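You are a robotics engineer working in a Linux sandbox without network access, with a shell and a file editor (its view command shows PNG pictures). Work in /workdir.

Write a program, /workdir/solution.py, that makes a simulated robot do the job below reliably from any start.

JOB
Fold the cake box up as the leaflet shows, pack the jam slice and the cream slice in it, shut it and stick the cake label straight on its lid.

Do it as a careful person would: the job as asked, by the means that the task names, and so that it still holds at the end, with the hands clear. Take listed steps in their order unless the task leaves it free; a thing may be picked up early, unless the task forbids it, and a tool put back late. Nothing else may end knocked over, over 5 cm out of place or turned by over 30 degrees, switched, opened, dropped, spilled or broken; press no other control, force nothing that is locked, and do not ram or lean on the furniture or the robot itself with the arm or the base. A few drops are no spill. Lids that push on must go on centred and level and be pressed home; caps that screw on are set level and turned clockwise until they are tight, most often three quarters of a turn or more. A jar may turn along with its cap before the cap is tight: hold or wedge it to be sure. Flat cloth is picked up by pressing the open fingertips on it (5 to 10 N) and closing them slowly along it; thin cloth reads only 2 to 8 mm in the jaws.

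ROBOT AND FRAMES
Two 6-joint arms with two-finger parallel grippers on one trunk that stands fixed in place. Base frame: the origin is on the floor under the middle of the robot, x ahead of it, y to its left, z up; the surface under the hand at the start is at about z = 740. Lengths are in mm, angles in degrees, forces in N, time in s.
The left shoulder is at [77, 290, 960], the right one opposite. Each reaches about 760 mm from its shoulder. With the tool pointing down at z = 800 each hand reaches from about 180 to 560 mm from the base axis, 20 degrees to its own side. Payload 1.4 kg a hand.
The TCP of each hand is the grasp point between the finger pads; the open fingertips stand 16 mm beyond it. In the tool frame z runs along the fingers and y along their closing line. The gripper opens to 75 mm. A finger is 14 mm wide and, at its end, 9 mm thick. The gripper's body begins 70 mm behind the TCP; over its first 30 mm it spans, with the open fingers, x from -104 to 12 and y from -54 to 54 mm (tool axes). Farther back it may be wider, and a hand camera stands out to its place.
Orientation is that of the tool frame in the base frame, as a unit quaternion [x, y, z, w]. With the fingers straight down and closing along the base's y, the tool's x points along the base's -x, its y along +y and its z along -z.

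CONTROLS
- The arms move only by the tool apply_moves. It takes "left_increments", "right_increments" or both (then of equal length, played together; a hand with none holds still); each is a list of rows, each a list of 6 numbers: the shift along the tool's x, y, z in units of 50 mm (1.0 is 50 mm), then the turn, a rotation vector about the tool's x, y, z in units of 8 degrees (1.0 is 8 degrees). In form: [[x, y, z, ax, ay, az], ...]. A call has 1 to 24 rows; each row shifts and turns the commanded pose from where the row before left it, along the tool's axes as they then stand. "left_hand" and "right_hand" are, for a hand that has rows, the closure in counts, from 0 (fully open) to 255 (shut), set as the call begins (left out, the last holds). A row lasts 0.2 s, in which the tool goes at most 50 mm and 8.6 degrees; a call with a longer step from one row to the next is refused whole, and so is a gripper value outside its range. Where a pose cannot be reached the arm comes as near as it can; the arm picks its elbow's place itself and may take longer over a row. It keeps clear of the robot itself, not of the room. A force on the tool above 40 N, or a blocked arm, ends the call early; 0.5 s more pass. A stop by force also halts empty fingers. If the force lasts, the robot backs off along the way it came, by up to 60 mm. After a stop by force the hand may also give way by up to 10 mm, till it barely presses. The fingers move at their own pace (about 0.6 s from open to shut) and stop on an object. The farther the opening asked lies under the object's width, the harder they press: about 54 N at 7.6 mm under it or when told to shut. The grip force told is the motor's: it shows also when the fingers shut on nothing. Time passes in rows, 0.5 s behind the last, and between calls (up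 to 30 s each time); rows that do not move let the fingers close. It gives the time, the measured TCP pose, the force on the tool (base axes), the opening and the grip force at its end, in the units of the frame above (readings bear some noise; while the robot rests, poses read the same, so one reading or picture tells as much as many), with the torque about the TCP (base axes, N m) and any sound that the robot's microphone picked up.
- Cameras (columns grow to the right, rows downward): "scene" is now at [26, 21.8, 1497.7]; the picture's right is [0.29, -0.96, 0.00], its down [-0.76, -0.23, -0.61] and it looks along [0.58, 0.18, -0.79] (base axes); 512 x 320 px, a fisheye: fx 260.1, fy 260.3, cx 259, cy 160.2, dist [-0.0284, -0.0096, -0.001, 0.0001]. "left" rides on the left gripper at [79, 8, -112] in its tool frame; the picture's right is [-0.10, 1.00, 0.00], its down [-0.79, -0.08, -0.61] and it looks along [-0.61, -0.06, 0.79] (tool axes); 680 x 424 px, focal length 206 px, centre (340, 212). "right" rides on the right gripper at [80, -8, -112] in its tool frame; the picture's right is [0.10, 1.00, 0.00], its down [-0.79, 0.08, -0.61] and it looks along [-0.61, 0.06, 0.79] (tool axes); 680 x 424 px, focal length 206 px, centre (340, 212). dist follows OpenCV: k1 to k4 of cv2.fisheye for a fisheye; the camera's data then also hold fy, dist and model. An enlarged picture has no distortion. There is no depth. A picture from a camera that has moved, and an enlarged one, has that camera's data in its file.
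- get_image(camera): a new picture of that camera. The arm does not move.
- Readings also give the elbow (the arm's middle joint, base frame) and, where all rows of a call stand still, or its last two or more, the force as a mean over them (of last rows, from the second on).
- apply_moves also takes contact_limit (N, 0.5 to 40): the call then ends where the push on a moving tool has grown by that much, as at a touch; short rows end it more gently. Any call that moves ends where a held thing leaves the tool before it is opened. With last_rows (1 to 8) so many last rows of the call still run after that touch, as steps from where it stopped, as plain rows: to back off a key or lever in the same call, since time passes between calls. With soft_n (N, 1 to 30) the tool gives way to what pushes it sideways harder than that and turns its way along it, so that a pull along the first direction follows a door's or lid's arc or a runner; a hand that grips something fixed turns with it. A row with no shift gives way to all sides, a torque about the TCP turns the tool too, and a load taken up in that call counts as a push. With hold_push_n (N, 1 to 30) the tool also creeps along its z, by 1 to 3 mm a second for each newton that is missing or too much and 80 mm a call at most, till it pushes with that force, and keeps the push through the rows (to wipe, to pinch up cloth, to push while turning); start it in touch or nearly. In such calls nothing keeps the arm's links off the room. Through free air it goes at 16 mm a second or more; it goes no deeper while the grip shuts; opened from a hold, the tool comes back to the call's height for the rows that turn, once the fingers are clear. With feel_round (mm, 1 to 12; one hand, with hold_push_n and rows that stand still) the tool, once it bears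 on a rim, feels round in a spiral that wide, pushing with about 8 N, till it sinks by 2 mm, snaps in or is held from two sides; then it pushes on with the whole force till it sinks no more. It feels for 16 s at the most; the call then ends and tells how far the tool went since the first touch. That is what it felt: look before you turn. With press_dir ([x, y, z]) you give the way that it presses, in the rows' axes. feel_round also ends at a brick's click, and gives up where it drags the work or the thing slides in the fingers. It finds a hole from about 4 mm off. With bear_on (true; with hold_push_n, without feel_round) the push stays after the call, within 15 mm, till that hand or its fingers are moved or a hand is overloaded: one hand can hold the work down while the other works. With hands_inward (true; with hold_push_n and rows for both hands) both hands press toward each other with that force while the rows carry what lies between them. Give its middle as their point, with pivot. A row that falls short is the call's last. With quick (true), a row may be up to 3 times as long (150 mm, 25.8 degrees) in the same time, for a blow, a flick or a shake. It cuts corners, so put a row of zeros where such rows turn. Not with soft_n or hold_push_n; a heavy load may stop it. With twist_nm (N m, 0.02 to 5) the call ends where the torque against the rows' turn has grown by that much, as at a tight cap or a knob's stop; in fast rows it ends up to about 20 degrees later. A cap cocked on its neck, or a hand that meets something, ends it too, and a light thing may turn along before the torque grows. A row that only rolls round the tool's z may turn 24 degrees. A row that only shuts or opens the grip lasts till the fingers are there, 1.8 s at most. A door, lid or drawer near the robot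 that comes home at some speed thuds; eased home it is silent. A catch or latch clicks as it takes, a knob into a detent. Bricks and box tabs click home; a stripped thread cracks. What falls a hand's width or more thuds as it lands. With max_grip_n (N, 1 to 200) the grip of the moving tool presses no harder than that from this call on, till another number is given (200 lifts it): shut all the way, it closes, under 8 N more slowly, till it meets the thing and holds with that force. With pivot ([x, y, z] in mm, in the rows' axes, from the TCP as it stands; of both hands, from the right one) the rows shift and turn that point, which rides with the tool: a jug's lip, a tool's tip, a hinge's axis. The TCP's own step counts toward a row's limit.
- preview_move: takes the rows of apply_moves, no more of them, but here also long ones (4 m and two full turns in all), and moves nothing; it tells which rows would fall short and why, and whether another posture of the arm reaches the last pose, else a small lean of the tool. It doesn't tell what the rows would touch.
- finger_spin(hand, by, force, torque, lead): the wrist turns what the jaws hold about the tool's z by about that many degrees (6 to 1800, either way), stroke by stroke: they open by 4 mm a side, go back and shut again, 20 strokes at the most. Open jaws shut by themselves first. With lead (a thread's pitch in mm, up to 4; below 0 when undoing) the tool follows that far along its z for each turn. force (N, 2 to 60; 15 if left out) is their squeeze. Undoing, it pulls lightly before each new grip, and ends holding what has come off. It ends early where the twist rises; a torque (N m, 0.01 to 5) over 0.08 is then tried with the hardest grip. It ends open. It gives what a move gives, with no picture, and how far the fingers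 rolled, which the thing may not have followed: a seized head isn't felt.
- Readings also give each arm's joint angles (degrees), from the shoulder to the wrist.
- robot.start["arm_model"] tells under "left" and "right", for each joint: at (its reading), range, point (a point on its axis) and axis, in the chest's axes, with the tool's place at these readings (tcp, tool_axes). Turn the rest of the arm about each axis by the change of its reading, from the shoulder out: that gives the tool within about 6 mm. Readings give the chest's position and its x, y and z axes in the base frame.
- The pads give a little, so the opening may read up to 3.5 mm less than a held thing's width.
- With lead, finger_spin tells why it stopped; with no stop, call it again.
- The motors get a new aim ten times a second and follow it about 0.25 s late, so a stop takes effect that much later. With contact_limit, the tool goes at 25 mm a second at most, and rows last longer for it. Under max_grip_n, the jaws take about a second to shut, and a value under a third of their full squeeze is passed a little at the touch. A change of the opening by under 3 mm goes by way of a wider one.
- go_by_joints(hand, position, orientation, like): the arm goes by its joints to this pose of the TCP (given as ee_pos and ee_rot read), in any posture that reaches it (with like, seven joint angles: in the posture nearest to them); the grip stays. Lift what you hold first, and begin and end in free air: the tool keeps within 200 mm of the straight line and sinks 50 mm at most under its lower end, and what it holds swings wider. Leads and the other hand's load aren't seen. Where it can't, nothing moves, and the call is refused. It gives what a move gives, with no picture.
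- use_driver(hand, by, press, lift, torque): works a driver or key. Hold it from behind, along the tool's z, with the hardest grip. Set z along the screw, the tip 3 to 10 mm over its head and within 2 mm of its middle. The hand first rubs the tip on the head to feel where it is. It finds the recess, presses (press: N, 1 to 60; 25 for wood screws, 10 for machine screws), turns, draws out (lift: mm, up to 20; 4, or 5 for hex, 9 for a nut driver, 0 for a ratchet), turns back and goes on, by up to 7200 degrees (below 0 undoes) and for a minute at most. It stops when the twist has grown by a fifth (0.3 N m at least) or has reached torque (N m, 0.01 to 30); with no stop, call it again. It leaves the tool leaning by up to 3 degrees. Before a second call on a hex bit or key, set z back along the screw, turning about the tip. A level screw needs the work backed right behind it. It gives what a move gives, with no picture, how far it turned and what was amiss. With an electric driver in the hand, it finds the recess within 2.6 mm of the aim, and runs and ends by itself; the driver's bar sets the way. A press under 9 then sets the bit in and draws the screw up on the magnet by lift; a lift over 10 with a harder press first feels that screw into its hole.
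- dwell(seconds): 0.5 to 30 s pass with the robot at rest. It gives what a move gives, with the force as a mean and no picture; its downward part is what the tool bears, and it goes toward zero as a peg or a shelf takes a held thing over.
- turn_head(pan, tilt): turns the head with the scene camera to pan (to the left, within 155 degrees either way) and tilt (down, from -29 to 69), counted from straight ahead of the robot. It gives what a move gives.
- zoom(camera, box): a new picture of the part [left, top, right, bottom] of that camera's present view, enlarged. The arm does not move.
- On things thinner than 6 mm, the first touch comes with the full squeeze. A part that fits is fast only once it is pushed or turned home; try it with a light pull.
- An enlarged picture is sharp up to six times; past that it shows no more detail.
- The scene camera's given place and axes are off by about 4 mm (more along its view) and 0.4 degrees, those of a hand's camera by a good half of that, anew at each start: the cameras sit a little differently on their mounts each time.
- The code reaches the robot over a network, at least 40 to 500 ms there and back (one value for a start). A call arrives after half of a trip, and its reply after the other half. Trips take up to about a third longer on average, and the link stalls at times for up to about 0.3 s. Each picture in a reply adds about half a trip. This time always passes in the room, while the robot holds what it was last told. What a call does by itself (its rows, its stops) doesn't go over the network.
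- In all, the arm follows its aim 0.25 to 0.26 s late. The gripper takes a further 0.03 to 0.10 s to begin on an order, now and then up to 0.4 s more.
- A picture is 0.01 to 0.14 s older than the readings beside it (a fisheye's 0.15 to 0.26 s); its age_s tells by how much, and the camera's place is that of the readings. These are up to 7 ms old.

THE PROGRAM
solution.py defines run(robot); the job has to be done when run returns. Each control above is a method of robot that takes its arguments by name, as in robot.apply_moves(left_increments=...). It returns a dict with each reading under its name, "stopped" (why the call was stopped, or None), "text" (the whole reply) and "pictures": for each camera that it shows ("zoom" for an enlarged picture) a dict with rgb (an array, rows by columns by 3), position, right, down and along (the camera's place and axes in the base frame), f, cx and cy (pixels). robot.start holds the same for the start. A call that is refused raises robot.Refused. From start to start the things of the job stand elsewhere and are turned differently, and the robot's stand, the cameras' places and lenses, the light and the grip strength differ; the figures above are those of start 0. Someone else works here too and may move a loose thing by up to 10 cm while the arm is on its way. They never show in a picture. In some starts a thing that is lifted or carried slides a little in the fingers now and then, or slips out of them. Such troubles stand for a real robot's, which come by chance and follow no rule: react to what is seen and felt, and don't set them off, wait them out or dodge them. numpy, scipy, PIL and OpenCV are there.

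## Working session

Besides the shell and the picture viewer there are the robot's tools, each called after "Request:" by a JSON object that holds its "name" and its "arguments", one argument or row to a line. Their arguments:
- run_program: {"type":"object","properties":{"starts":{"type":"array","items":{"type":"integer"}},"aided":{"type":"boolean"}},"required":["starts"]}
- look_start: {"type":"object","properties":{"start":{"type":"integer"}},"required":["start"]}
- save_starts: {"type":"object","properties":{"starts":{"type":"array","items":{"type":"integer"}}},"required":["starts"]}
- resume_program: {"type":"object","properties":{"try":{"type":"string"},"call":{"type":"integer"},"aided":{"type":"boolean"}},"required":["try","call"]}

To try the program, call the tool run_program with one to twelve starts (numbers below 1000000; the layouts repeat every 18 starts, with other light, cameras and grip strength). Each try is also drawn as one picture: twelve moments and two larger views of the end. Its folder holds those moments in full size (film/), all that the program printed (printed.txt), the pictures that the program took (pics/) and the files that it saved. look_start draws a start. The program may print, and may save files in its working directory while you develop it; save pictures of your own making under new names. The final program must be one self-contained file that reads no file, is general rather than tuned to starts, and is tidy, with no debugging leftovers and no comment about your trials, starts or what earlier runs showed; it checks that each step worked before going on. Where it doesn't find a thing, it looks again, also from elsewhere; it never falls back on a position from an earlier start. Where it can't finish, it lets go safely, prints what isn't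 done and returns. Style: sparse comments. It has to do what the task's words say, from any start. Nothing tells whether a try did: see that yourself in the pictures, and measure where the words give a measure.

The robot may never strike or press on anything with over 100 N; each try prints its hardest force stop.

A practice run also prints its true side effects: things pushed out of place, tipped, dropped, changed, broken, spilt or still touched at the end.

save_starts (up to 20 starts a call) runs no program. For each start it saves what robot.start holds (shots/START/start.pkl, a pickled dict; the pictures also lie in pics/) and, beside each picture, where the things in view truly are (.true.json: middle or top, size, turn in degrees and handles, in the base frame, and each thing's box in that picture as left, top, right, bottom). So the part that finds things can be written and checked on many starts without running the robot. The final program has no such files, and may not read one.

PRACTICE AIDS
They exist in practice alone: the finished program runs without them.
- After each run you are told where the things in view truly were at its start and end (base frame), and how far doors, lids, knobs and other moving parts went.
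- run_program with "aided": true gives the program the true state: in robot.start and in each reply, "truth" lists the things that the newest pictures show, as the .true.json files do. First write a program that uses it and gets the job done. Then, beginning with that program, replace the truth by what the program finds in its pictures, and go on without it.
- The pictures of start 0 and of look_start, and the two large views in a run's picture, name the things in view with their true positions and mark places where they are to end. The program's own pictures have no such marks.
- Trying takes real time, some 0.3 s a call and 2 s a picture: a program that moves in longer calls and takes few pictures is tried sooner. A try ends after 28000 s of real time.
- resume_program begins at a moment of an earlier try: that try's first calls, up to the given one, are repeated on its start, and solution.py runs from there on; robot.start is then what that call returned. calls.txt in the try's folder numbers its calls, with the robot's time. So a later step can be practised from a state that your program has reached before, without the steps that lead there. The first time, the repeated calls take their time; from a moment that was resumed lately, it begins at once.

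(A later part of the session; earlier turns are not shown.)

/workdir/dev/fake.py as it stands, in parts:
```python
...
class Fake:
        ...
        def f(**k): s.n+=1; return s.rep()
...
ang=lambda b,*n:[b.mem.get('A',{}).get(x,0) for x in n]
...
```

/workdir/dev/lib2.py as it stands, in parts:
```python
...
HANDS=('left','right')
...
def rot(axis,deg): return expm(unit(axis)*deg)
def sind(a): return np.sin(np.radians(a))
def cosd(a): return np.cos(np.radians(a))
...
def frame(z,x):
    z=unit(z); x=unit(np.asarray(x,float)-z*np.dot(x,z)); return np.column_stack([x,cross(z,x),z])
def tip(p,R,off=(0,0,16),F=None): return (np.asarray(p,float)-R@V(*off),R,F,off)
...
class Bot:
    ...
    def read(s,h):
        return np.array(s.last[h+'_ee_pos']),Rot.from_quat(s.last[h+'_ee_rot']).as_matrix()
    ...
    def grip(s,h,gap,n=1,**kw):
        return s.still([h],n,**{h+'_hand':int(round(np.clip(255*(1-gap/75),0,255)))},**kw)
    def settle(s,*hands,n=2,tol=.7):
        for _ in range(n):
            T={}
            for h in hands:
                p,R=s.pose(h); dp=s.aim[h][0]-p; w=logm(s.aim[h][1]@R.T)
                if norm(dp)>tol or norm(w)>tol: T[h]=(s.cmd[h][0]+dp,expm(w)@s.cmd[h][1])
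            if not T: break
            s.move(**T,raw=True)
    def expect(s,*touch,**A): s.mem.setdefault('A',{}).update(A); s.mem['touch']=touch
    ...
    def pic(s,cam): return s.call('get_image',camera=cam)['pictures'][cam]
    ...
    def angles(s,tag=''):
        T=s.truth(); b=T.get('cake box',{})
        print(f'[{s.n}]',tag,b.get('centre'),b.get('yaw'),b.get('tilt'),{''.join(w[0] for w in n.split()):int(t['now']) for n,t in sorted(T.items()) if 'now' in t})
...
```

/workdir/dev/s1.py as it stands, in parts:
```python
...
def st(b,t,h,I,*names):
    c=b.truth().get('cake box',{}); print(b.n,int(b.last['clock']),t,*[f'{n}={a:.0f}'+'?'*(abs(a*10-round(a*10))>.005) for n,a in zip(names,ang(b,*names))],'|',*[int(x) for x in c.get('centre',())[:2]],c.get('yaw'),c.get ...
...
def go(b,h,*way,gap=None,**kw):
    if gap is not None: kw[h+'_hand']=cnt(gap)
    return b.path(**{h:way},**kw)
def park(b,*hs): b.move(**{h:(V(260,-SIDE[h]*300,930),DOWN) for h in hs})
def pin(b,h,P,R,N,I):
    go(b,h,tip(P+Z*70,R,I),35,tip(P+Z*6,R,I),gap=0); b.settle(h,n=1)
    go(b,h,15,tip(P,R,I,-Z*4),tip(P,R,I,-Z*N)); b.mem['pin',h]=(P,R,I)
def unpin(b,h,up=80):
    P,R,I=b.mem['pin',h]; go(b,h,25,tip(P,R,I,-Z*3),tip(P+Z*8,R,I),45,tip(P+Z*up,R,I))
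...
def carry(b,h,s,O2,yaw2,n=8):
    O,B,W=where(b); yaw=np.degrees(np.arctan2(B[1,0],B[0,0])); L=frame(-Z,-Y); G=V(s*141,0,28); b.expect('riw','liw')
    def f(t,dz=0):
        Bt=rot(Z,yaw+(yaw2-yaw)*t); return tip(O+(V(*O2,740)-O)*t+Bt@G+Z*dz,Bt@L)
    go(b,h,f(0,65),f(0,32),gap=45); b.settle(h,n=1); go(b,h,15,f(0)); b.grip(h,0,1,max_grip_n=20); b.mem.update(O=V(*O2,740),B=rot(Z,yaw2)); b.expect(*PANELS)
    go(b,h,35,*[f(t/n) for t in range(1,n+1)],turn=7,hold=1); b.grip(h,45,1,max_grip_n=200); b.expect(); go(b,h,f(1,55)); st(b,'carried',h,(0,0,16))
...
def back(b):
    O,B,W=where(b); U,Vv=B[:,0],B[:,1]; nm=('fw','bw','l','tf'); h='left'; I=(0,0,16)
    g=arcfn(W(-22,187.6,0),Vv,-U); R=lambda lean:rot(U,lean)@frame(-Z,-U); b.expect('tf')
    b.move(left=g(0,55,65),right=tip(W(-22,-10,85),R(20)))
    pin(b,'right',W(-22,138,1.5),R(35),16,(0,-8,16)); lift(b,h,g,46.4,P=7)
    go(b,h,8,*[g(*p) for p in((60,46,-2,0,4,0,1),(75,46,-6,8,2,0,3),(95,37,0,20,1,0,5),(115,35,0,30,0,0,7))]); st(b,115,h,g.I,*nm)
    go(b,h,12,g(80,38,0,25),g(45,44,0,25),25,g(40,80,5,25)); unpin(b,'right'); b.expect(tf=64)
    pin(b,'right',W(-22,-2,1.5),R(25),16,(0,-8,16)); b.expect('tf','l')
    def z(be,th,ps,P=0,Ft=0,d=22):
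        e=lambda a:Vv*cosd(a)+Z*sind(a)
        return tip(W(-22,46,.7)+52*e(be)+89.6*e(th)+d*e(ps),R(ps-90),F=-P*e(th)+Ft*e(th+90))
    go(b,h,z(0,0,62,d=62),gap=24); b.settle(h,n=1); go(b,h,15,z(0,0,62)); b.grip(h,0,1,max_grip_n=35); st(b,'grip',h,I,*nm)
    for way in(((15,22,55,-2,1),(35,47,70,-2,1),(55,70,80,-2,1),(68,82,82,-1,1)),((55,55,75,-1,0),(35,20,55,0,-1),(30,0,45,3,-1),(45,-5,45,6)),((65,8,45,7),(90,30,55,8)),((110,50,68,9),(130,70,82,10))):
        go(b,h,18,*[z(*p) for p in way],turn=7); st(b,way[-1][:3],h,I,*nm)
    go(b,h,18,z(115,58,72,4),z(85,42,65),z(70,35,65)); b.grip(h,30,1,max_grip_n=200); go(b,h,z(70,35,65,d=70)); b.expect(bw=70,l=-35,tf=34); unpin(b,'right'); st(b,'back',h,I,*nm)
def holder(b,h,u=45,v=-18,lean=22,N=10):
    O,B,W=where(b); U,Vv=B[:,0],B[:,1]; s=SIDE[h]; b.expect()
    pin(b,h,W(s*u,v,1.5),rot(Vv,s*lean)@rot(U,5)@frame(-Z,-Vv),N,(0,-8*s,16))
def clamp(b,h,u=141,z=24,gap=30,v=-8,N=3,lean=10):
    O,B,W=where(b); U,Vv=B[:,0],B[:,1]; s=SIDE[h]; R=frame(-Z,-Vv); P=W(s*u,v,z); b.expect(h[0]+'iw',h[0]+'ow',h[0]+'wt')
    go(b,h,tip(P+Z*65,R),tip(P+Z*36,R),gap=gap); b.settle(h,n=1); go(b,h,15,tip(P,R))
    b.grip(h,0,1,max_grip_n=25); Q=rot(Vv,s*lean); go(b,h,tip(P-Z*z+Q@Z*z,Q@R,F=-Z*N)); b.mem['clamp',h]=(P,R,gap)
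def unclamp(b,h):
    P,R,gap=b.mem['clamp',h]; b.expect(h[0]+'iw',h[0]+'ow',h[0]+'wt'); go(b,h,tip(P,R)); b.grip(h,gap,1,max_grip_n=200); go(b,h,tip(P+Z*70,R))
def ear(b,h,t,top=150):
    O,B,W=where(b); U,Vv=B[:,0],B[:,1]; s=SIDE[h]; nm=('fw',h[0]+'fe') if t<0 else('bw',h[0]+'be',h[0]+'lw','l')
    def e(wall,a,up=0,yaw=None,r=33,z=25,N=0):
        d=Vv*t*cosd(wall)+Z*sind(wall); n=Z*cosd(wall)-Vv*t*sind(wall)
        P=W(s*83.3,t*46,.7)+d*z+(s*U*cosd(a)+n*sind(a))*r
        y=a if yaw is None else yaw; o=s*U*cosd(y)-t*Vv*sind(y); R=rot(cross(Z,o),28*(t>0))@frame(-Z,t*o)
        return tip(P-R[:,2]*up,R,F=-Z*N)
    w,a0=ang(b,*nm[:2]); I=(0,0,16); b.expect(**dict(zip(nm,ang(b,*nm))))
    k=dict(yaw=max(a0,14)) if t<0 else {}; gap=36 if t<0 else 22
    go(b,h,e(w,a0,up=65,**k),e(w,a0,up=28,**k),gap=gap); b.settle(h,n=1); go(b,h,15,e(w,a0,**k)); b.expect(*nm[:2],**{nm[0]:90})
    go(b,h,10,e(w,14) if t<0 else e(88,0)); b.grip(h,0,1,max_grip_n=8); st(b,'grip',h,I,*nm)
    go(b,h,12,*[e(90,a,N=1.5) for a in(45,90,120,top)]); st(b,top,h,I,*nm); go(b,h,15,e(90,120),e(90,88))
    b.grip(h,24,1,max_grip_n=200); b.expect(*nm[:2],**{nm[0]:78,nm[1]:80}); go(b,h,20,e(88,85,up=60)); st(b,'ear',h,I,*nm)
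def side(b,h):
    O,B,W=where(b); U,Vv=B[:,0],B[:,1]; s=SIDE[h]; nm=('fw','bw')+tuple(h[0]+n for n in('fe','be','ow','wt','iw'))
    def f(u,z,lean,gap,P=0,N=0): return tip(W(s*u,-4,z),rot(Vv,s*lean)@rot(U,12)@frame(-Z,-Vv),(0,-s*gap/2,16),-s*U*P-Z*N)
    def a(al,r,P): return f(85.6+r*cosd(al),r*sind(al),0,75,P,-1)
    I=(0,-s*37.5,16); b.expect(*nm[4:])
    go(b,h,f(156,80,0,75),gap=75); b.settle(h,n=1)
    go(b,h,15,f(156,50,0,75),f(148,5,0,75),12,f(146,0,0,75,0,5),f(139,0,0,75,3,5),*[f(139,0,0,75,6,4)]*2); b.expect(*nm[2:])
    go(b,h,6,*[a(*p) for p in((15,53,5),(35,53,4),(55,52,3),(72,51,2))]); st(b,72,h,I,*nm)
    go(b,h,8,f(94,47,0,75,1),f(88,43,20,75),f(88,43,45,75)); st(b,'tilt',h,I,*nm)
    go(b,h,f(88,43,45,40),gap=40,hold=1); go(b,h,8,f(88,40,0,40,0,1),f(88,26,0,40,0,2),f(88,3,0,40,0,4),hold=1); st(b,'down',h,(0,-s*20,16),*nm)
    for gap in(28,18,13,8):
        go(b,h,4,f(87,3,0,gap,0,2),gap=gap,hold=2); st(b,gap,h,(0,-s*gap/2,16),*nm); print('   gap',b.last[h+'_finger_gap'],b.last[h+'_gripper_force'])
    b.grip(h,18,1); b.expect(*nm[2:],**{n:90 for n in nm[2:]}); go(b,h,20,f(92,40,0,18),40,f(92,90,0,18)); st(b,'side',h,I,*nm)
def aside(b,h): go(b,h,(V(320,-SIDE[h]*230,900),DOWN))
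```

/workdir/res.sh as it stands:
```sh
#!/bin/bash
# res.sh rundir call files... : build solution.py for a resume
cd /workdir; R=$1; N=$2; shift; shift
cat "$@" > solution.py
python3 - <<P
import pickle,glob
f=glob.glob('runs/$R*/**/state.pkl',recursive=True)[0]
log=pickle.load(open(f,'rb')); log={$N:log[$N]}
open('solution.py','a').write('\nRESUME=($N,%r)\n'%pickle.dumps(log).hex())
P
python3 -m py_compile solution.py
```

Request:
{"name": "resume_program", "arguments": {
  "try": "035_start3",
  "call": 26,
  "aided": true
}}

```text
start 3: the program ran to its end; ended at 354 s after 183 calls; force stops 0; side effects: none; picture: runs/056_start3/film.png
truly, at the start (base frame, mm): cake box middle [407.0, -41.0, 741.0], turned -89.0 degrees; jam slice middle [354.0, 199.0, 753.0], turned -63.0 degrees; cake box inside top [411.0, -41.0, 742.0], turned -89.0 degrees; cream slice middle [621.0, 228.0, 753.0], turned -139.0 degrees; cake label middle [468.0, -371.0, 815.0], turned -108.0 degrees; cake box right front ear middle [339.0, -145.0, 741.0], turned to -0.0 degrees (shut 90.0, open 0.0); cake box left front ear middle [335.0, 61.0, 741.0], turned to -0.0 degrees (shut 90.0, open 0.0); cake box right outer wall middle [409.0, -153.0, 741.0], turned to -0.0 degrees (shut 90.0, open 0.0); cake box right wall top middle [409.0, -181.0, 741.0], turned to -0.0 degrees (shut 90.0, open 0.0); cake box front wall middle [335.0, -42.0, 741.0], turned to 0.0 degrees (shut 90.0, open 0.0); cake box right inner wall middle [410.0, -209.0, 741.0], turned to -0.0 degrees (shut 90.0, open 0.0); cake box left outer wall middle [405.0, 71.0, 741.0], turned to -0.0 degrees (shut 90.0, open 0.0); cake box left wall top middle [405.0, 99.0, 741.0], turned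 to -0.0 degrees (shut 90.0, open 0.0); cake box left inner wall middle [404.0, 127.0, 741.0], turned to -0.0 degrees (shut 90.0, open 0.0); cake box right back ear middle [479.0, -143.0, 741.0], turned to 0.0 degrees (shut 90.0, open 0.0); cake box left back ear middle [475.0, 63.0, 741.0], turned to 0.0 degrees (shut 90.0, open 0.0)
truly, at the end (base frame, mm): cake box middle [367.0, -9.0, 741.0], turned -89.0 degrees; jam slice middle [337.0, 357.0, 753.0], turned -1.0 degrees; cake box inside top [371.0, -9.0, 742.0], turned -89.0 degrees; cream slice middle [621.0, 228.0, 753.0], turned -139.0 degrees; cake label middle [468.0, -371.0, 815.0], turned -108.0 degrees; cake box left inner wall middle [364.0, 134.0, 771.0], turned to 5.4 degrees (shut 90.0, open 0.0); cake box right wall top middle [368.0, -94.0, 794.0], turned to 71.6 degrees (shut 90.0, open 0.0); cake box right front ear middle [335.0, -93.0, 769.0], turned to 88.7 degrees (shut 90.0, open 0.0); cake box left wall top middle [364.0, 130.0, 743.0], turned to 75.5 degrees (shut 90.0, open 0.0); cake box right outer wall middle [368.0, -95.0, 767.0], turned to 87.8 degrees (shut 90.0, open 0.0); cake box left front ear middle [332.0, 80.0, 769.0], turned to 74.1 degrees (shut 90.0, open 0.0); cake box right inner wall middle [368.0, -73.0, 778.0], turned to 63.0 degrees (shut 90.0, open 0.0); cake box left outer wall middle [365.0, 103.0, 741.0], turned to 0.0 degrees (shut 90.0, open 0.0); cake box right back ear middle [411.0, -92.0, 772.0], turned to 88.1 degrees (shut 90.0, open 0.0); cake box left back ear middle [423.0, 95.0, 762.0], turned to 1.4 degrees (shut 90.0, open 0.0); label feeder middle [513.0, -386.0, 777.0], turned -108.0 degrees
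truly, parts that move: cake box right front ear turns from 90 (shut) to 0 (open) degrees: -0 at the start, -27.7 to 148.7 on the way, 88.7 at the end; cake box left front ear turns from 90 (shut) to 0 (open) degrees: -0 at the start, -27.7 to 147.7 on the way, 74.1 at the end; cake box right outer wall turns from 90 (shut) to 0 (open) degrees: -0 at the start, -0.7 to 91.2 on the way, 87.8 at the end; cake box right wall top turns from 90 (shut) to 0 (open) degrees: -0 at the start, -0 to 148.8 on the way, 71.6 at the end; cake box front wall turns from 90 (shut) to 0 (open) degrees: 0 at the start, 0 to 150.5 on the way, 76.5 at the end; cake box right inner wall turns from 90 (shut) to 0 (open) degrees: -0 at the start, -0.4 to 116.6 on the way, 63 at the end; cake box left outer wall turns from 90 (shut) to 0 (open) degrees: -0 at the start, -6.2 to 1.7 on the way, 0 at the end; cake box left wall top turns from 90 (shut) to 0 (open) degrees: -0 at the start, -0 to 147.9 on the way, 75.5 at the end
4 -90.0  [54 25 27] [ 3 -1 -3]
141 245 ear bw=89? rbe=74 rlw=-1? l=-42? | 367 -4 -90.0  [ 87 -14  78] [ 5 -2  1]
154 263 grip fw=87 lfe=8 | 371 -6 -92.0 1 [-115  -39   28] [ 1  2 -1]
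155 267 150 fw=90 lfe=148 | 370 -6 -91.0  [-57 -29  26] [-2 -3 -2]
158 272 ear fw=80 lfe=75 | 368 -6 -90.0  [-86 -16  83] [2 5 3]
163 279 grip bw=89? lbe=-4 llw=0 l=-42? | 364 -7 -89.0  [-119   56   30] [ 3  7 -2]
164 284 150 bw=52 lbe=1 llw=0? l=-42? | 365 -7 -89.0  [-54  27  23] [ 4  4 -1]
167 288 ear bw=52? lbe=1 llw=0? l=-42? | 365 -7 -89.0  [-86 -13  78] [-2  1  2]
178 305 72 fw=75 bw=52 rfe=84 rbe=79 row=75 rwt=79 riw=5 | 367 -7 -90.0  [96 -2 53] [-1  3 -1]
179 307 tilt fw=75 bw=52 rfe=97 rbe=95 row=91 rwt=63 riw=4 | 367 -7 -90.0  [85 -1 47] [ 1 -5 -2]
181 311 down fw=76 bw=54 rfe=89 rbe=89 row=88 rwt=62 riw=80 | 367 -7 -90.0  [86 -5  3] [ 2 -2 -4]
182 313 28 fw=76 bw=55 rfe=89 rbe=89 row=89 rwt=59 riw=98 | 367 -6 -90.0  [86 -5  4] [ 5 -5 -2]
   gap 28.3 0.5
183 315 18 fw=76 bw=55 rfe=91 rbe=91 row=90 rwt=59 riw=108 | 367 -6 -90.0  [85 -4  4] [ 6 -6 -2]
   gap 18.0 1.6
184 316 13 fw=76 bw=56 rfe=89 rbe=90 row=90 rwt=61 riw=112 | 367 -5 -90.0  [85 -5  3] [ 3 -3 -2]
   gap 13.1 0.6
  [185] ['stopped in row 3 (right hand): the held thing left the tool; the commanded pose is now the measured one']
186 318 8 fw=76 bw=56 rfe=90 rbe=90 row=90 rwt=62 riw=116 | 368 -6 -90.0  [85 -4  3] [ 3 -3 -2]
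   gap 7.4 1.5
188 321 side fw=76 bw=57 rfe=88 rbe=88 row=87 rwt=65 riw=62 | 368 -6 -90.0  [119  -4  86] [0 0 2]
197 336 72 fw=76 bw=57 lfe=75 lbe=1 low=2 lwt=73? liw=9 | 367 -9 -90.0  [-92   1  50] [2 2 1]
198 338 tilt fw=76 bw=57 lfe=75 lbe=1 low=0 lwt=73? liw=5 | 367 -9 -90.0  [-90  -5  40] [-2  0 -1]
200 343 down fw=83 bw=57? lfe=80 lbe=1 low=0 lwt=76 liw=5 | 367 -9 -90.0  [-89   2   4] [-1  0 -4]
201 344 28 fw=83 bw=57? lfe=90 lbe=1 low=0 lwt=76 liw=5 | 367 -9 -90.0  [-82   4   4] [-5 -4 -1]
   gap 27.9 0.3
202 345 18 fw=83 bw=57? lfe=96 lbe=1 low=0 lwt=76 liw=5 | 367 -9 -90.0  [-78   5   4] [-7 -5 -1]
   gap 18.0 0.0
203 347 13 fw=82 bw=57? lfe=96 lbe=1 low=0 lwt=76 liw=5 | 367 -9 -90.0  [-78   4   4] [-7 -5 -1]
   gap 12.6 0.0
204 348 8 fw=82 bw=57? lfe=95 lbe=1 low=0 lwt=76 liw=5 | 367 -9 -90.0  [-79   5   4] [-6 -4 -1]
   gap 7.1 0.0
206 350 side fw=76 bw=57 lfe=74 lbe=1 low=0 lwt=76? liw=5 | 367 -9 -89.0  [-122   -4   86] [ -9 -10   0]
[209]  [367.0, -9.0, 741.0] -89.0 0 {'lbe': 1, 'lfe': 74, 'liw': 5, 'low': 0, 'lwt': 75, 'rbe': 88, 'rfe': 88, 'riw': 63, 'row': 87, 'rwt': 71}
```

```bash
cd /workdir; head -c 3300 runs/056*/printed.txt
```

```text
42 69 60 low=0 lwt=76 liw=16 | 407 -41 -89.0  [-139  -18   29] [ 2  4 -1]
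43 71 155 low=0 lwt=148 liw=2 | 407 -41 -89.0  [-115  -19   16] [ 4  3 -9]
45 75 flap low=0 lwt=76 liw=6 | 407 -40 -89.0  [-176  -19   78] [-1  0  2]
53 87 carried | 387 -4 -90.0  [-139   -2   79] [0 3 2]
62 103 60 row=0 rwt=80 riw=15 | 387 -4 -90.0  [137 -18  29] [0 2 0]
63 105 155 row=0 rwt=149 riw=-0 | 387 -4 -90.0  [114 -18  16] [-3 -1 -9]
65 109 flap row=0 rwt=77 riw=5 | 387 -5 -90.0  [175 -20  79] [1 4 2]
73 124 carried | 362 -73 -1.0  [140  -1  76] [-67 -40 -13]
82 142 168 fw=150 lfe=-28 rfe=-28 | 362 -72 -1.0  [-20  -9  20] [  2   2 -18]
84 146 front fw=79 lfe=-11 rfe=-11 | 362 -73 -1.0  [-24 -65  75] [-3 -2  1]
93 161 115 fw=79 bw=0 l=0 tf=127 | 362 -73 -1.0  [-23 164  32] [ 1 -2 -1]
102 173 grip fw=79 bw=0 l=0 tf=62 | 362 -73 -1.0  [-22 198  21] [ 3 -1 -1]
103 176 (68, 82, 82) fw=79 bw=71 l=9 tf=2 | 362 -72 -1.0  [-24  82 162] [11 -8  5]
104 179 (45, -5, 45) fw=79 bw=13 l=-6 tf=40 | 362 -73 -1.0  [-24 198  41] [  5 -11  -2]
105 181 (90, 30, 55) fw=79 bw=102 l=-74 tf=27 | 363 -74 -1.0  [-23 127 112] [ 6 -2  1]
106 183 (130, 70, 82) fw=79 bw=142 l=-76 tf=17 | 363 -74 -2.0  [-24  43 138] [ 5 -5 -5]
110 188 back fw=79 bw=65 l=-41 tf=35 | 362 -73 -1.0  [-22 167 164] [1 1 0]
118 204 carried | 366 -6 -90.0  [139  -2  81] [ 3 -3  0]
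128 219 grip fw=89 rfe=14 | 365 -4 -91.0  [113 -43  27] [2 2 0]
129 223 150 fw=90 rfe=149 | 367 -4 -90.0  [ 54 -31  28] [ 5 -5 -3]
132 228 ear fw=79 rfe=76 | 366 -4 -90.0  [ 85 -16  83] [2 0 2]
137 236 grip bw=64? rbe=-2 rlw=-8 l=-41? | 367 -4 -90.0 1 [116  48  25] [ 1 -3  0]
138 240 150 bw=89 rbe=145 rlw=-2 l=-42 | 367 -4 -90.0  [54 25 27] [ 3 -1 -3]
141 245 ear bw=89? rbe=74 rlw=-1? l=-42? | 367 -4 -90.0  [ 87 -14  78] [ 5 -2  1]
154 263 grip fw=87 lfe=8 | 371 -6 -92.0 1 [-115  -39   28] [ 1  2 -1]
155 267 150 fw=90 lfe=148 | 370 -6 -91.0  [-57 -29  26] [-2 -3 -2]
158 272 ear fw=80 lfe=75 | 368 -6 -90.0  [-86 -16  83] [2 5 3]
163 279 grip bw=89? lbe=-4 llw=0 l=-42? | 364 -7 -89.0  [-119   56   30] [ 3  7 -2]
164 284 150 bw=52 lbe=1 llw=0? l=-42? | 365 -7 -89.0  [-54  27  23] [ 4  4 -1]
167 288 ear bw=52? lbe=1 llw=0? l=-42? | 365 -7 -89.0  [-86 -13  78] [-2  1  2]
178 305 72 fw=75 bw=52 rfe=84 rbe=79 row=75 rwt=79 riw=5 | 367 -7 -90.0  [96 -2 53] [-1  3 -1]
179 307 tilt fw=75 bw=52 rfe=97 rbe=95 row=91 rwt=63 riw=4 | 367 -7 -90.0  [85 -1 47] [ 1 -5 -2]
181 311 down fw=76 bw=54 rfe=89 rbe=89 row=88 rwt=62 riw=80 | 367 -7 -90.0  [86 -5  3] [ 2 -2 -4]
182 313 28 fw=76 bw=55 rfe=89 rbe=89 row=89 rwt=59 riw=98 | 367 -6 -90.0  [86 -5  4] [ 5 -5 -2]
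   gap 28.3 0.5
183 315 18 fw=76 bw=55 rfe=91 rbe=91 row=90 rwt=59 riw=108 | 367 -6 -90.0  [85 -4  4] [ 6 -6 -2]
   gap 18.0 1.6
184 316 13 fw=76 bw=56 rfe=89 rbe=90 row=90 rwt=61 riw=112 | 367 -5 -90.0  [85 -5  3] [ 3 -3 -2]
   gap 13.1 0.6
  [185] ['stopped in row 3 (right hand): the held thing left the tool; the commanded pose is now the measured one']
186 318 8 fw=76 bw=56 rfe=90 rbe=90 row=90 rwt=62 riw=116 | 368 -6 -90.0  [85 -4  3] [ 3 -3 -2]
   gap 7.4 1.5
188 321 side fw=76 bw=57 rfe=88 rbe=88 row=87 rwt=65 riw=62 | 368 -6 -90.0  [119  -4  86] [0 0 2]
197 336 72 fw=76 bw=57 lfe=75 lbe=1 low=2 lwt=73? liw=9 | 367 -9 -90.0  [-92   1  50] [2 2 1]
198 338 tilt fw=76 bw=57 lfe=75 lbe=1 low=0 l
```

```bash
cd /workdir
python3 - <<'E'
s=open('dev/s1.py').read()
s=s.replace("((110,50,68,9),(130,70,82,10))):","((110,50,68,9),(130,70,82,10)),((142,77,86,13),)):")
s=s.replace("pin(b,'right',W(-22,-2,1.5),R(25),16,(0,-8,16))","pin(b,'right',W(-22,-8,1.5),R(27),16,(0,-8,16))")
s=s.replace("go(b,h,18,z(115,58,72,4),","go(b,h,18,z(135,72,82,6),z(115,58,72,3),")
s=s.replace("w,a0=ang(b,*nm[:2]); I=(0,0,16); b.expect(**dict(zip(nm,ang(b,*nm))))","w,a0=(79,-11) if t<0 else(71,-8); I=(0,0,16); b.expect(**{nm[0]:w,nm[1]:a0})")
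a=s.index("    go(b,h,f(156,80,0,75),gap=75)"); z=s.index("    go(b,h,8,f(94,47,0,75,1)")
s=s[:a]+'''    def p(al,lean,up=0):
        Q=rot(Vv,-s*lean); return tip(W(s*(85.6+53*cosd(al)),-8,53*sind(al))+Q@Z*(24+up),Q@frame(-Z,-Vv))
    if not held:
        go(b,h,p(0,-6,65),p(0,-6,36),gap=30); b.settle(h,n=1); go(b,h,15,p(0,-6)); b.grip(h,0,1,max_grip_n=25)
    b.expect(*nm[2:]); go(b,h,12,p(0,0),p(20,5),p(40,10),p(58,12)); st(b,'pull',h,(0,0,16),*nm); go(b,h,15,p(40,12),p(25,12)); b.grip(h,75,1,max_grip_n=200)
    go(b,h,25,f(160,30,0,75),f(150,8,0,75)); st(b,'free',h,I,*nm)
    def a(al,P): return f(86.3+52.3*cosd(al),52.3*sind(al)-11,0,75,P,-1)
    go(b,h,7,a(22,0),a(22,4),a(40,4),a(58,3),a(75,2)); st(b,75,h,I,*nm)
'''+s[z:]
s=s.replace("def side(b,h):","def side(b,h,held=False):").replace("    def a(al,r,P): return f(85.6+r*cosd(al),r*sind(al),0,75,P,-1)\n","")
s=s.replace("go(b,h,8,f(94,47,0,75,1),f(88,43,20,75)","go(b,h,8,f(92,42,0,75,1),f(88,42,20,75)")
open('dev/s1.py','w').write(s)
E
cat > dev/e34.py <<'E'
def main(b):
    back(b); park(b,'left'); carry(b,'right',1,(370,0),-90)
    clamp(b,'left'); ear(b,'right',-1); ear(b,'right',1); unclamp(b,'left')
    clamp(b,'right'); ear(b,'left',-1); ear(b,'left',1)
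    holder(b,'left'); side(b,'right',True); unpin(b,'left'); aside(b,'left'); holder(b,'right',u=38); side(b,'left'); unpin(b,'right'); park(b,*HANDS); b.pic('scene'); b.angles()
E
./res.sh 056 84 dev/lib2.py dev/card.py dev/s1.py dev/e34.py; python3 dev/fake.py 056 84 | cut -c1-250
```

```text
102 ['run:139', 'main:283', 'back:240', 'go:185'] {'arms': (4, 1, 'body', 'arm1')}
107 ['run:139', 'main:283', 'carry:219', 'go:185'] {'P right reach': (19, 0)}
108 ['run:139', 'main:283', 'carry:219', 'go:185'] {'right reach': (-19.3, 10, [30, 74, 16, 88, 89, -54])}
121 ['run:139', 'main:284', 'ear:262', 'go:185'] {'r>riw': (1, 'up29', 0)}
125 ['run:139', 'main:284', 'ear:260', 'go:185'] {'r>riw': (1, 'up13', 1)}
126 ['run:139', 'main:284', 'ear:260', 'go:185'] {'r>riw': (0, 'up40', 0), 'r>rlw': (-1, 'up29', 0)}
127 ['run:139', 'main:284', 'ear:261', 'go:185'] {'r>tf': (2, 'up92', 0), 'r>rlw': (-2, 'up36', 0)}
129 ['run:139', 'main:284', 'ear:262', 'go:185'] {'r>rlw': (0, 'up32', 0)}
144 ['run:139', 'main:285', 'ear:262', 'go:185'] {'l>liw': (1, 'up29', 0)}
148 ['run:139', 'main:285', 'ear:260', 'go:185'] {'l>liw': (1, 'up13', 1)}
149 ['run:139', 'main:285', 'ear:260', 'go:185'] {'l>liw': (0, 'up40', 0), 'l>llw': (-1, 'up29', 0)}
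150 ['run:139', 'main:285', 'ear:261', 'go:185'] {'l>tf': (2, 'up92', 0), 'l>llw': (-2, 'up36', 0)}
152 ['run:139', 'main:285', 'ear:262', 'go:185'] {'l>llw': (0, 'up32', 0)}
dry run done
```

```bash
cd /workdir; ls dev; cat res.sh mk.sh
```

```text
cal.py
cal1.py
cal2.py
card.py
coll1.py
coll2.py
coll3.py
coll4.py
coll5.py
collD.pkl
collM.pkl
collS.pkl
collx.npy
deck1.py
e1.py
e10.py
e11.py
e12.py
e13.py
e14.py
e15.py
e16.py
e17.py
e18.py
e19.py
e2.py
e20.py
e21.py
e22.py
e23.py
e24.py
e25.py
e26.py
e27.py
e28.py
e29.py
e3.py
e30.py
e31.py
e32.py
e33.py
e34.py
e4.py
e5.py
e6.py
e7.py
e8.py
e9.py
fake.py
geo.py
geo2.py
ha.py
hl.py
hs.py
kin.py
kp.py
kp2.py
lay.py
lib0.py
lib1.py
lib2.py
rect.py
s1.py
sup.py
t_hold.py
vis0.py
x0.py
x1.py
x2.py
x3.py
x4.py
#!/bin/bash
# res.sh rundir call files... : build solution.py for a resume
cd /workdir; R=$1; N=$2; shift; shift
cat "$@" > solution.py
python3 - <<P
import pickle,glob
f=glob.glob('runs/$R*/**/state.pkl',recursive=True)[0]
log=pickle.load(open(f,'rb')); log={$N:log[$N]}
open('solution.py','a').write('\nRESUME=($N,%r)\n'%pickle.dumps(log).hex())
P
python3 -m py_compile solution.py
#!/bin/bash
cd /workdir; cat "$@" > solution.py; python3 -m py_compile solution.py
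```

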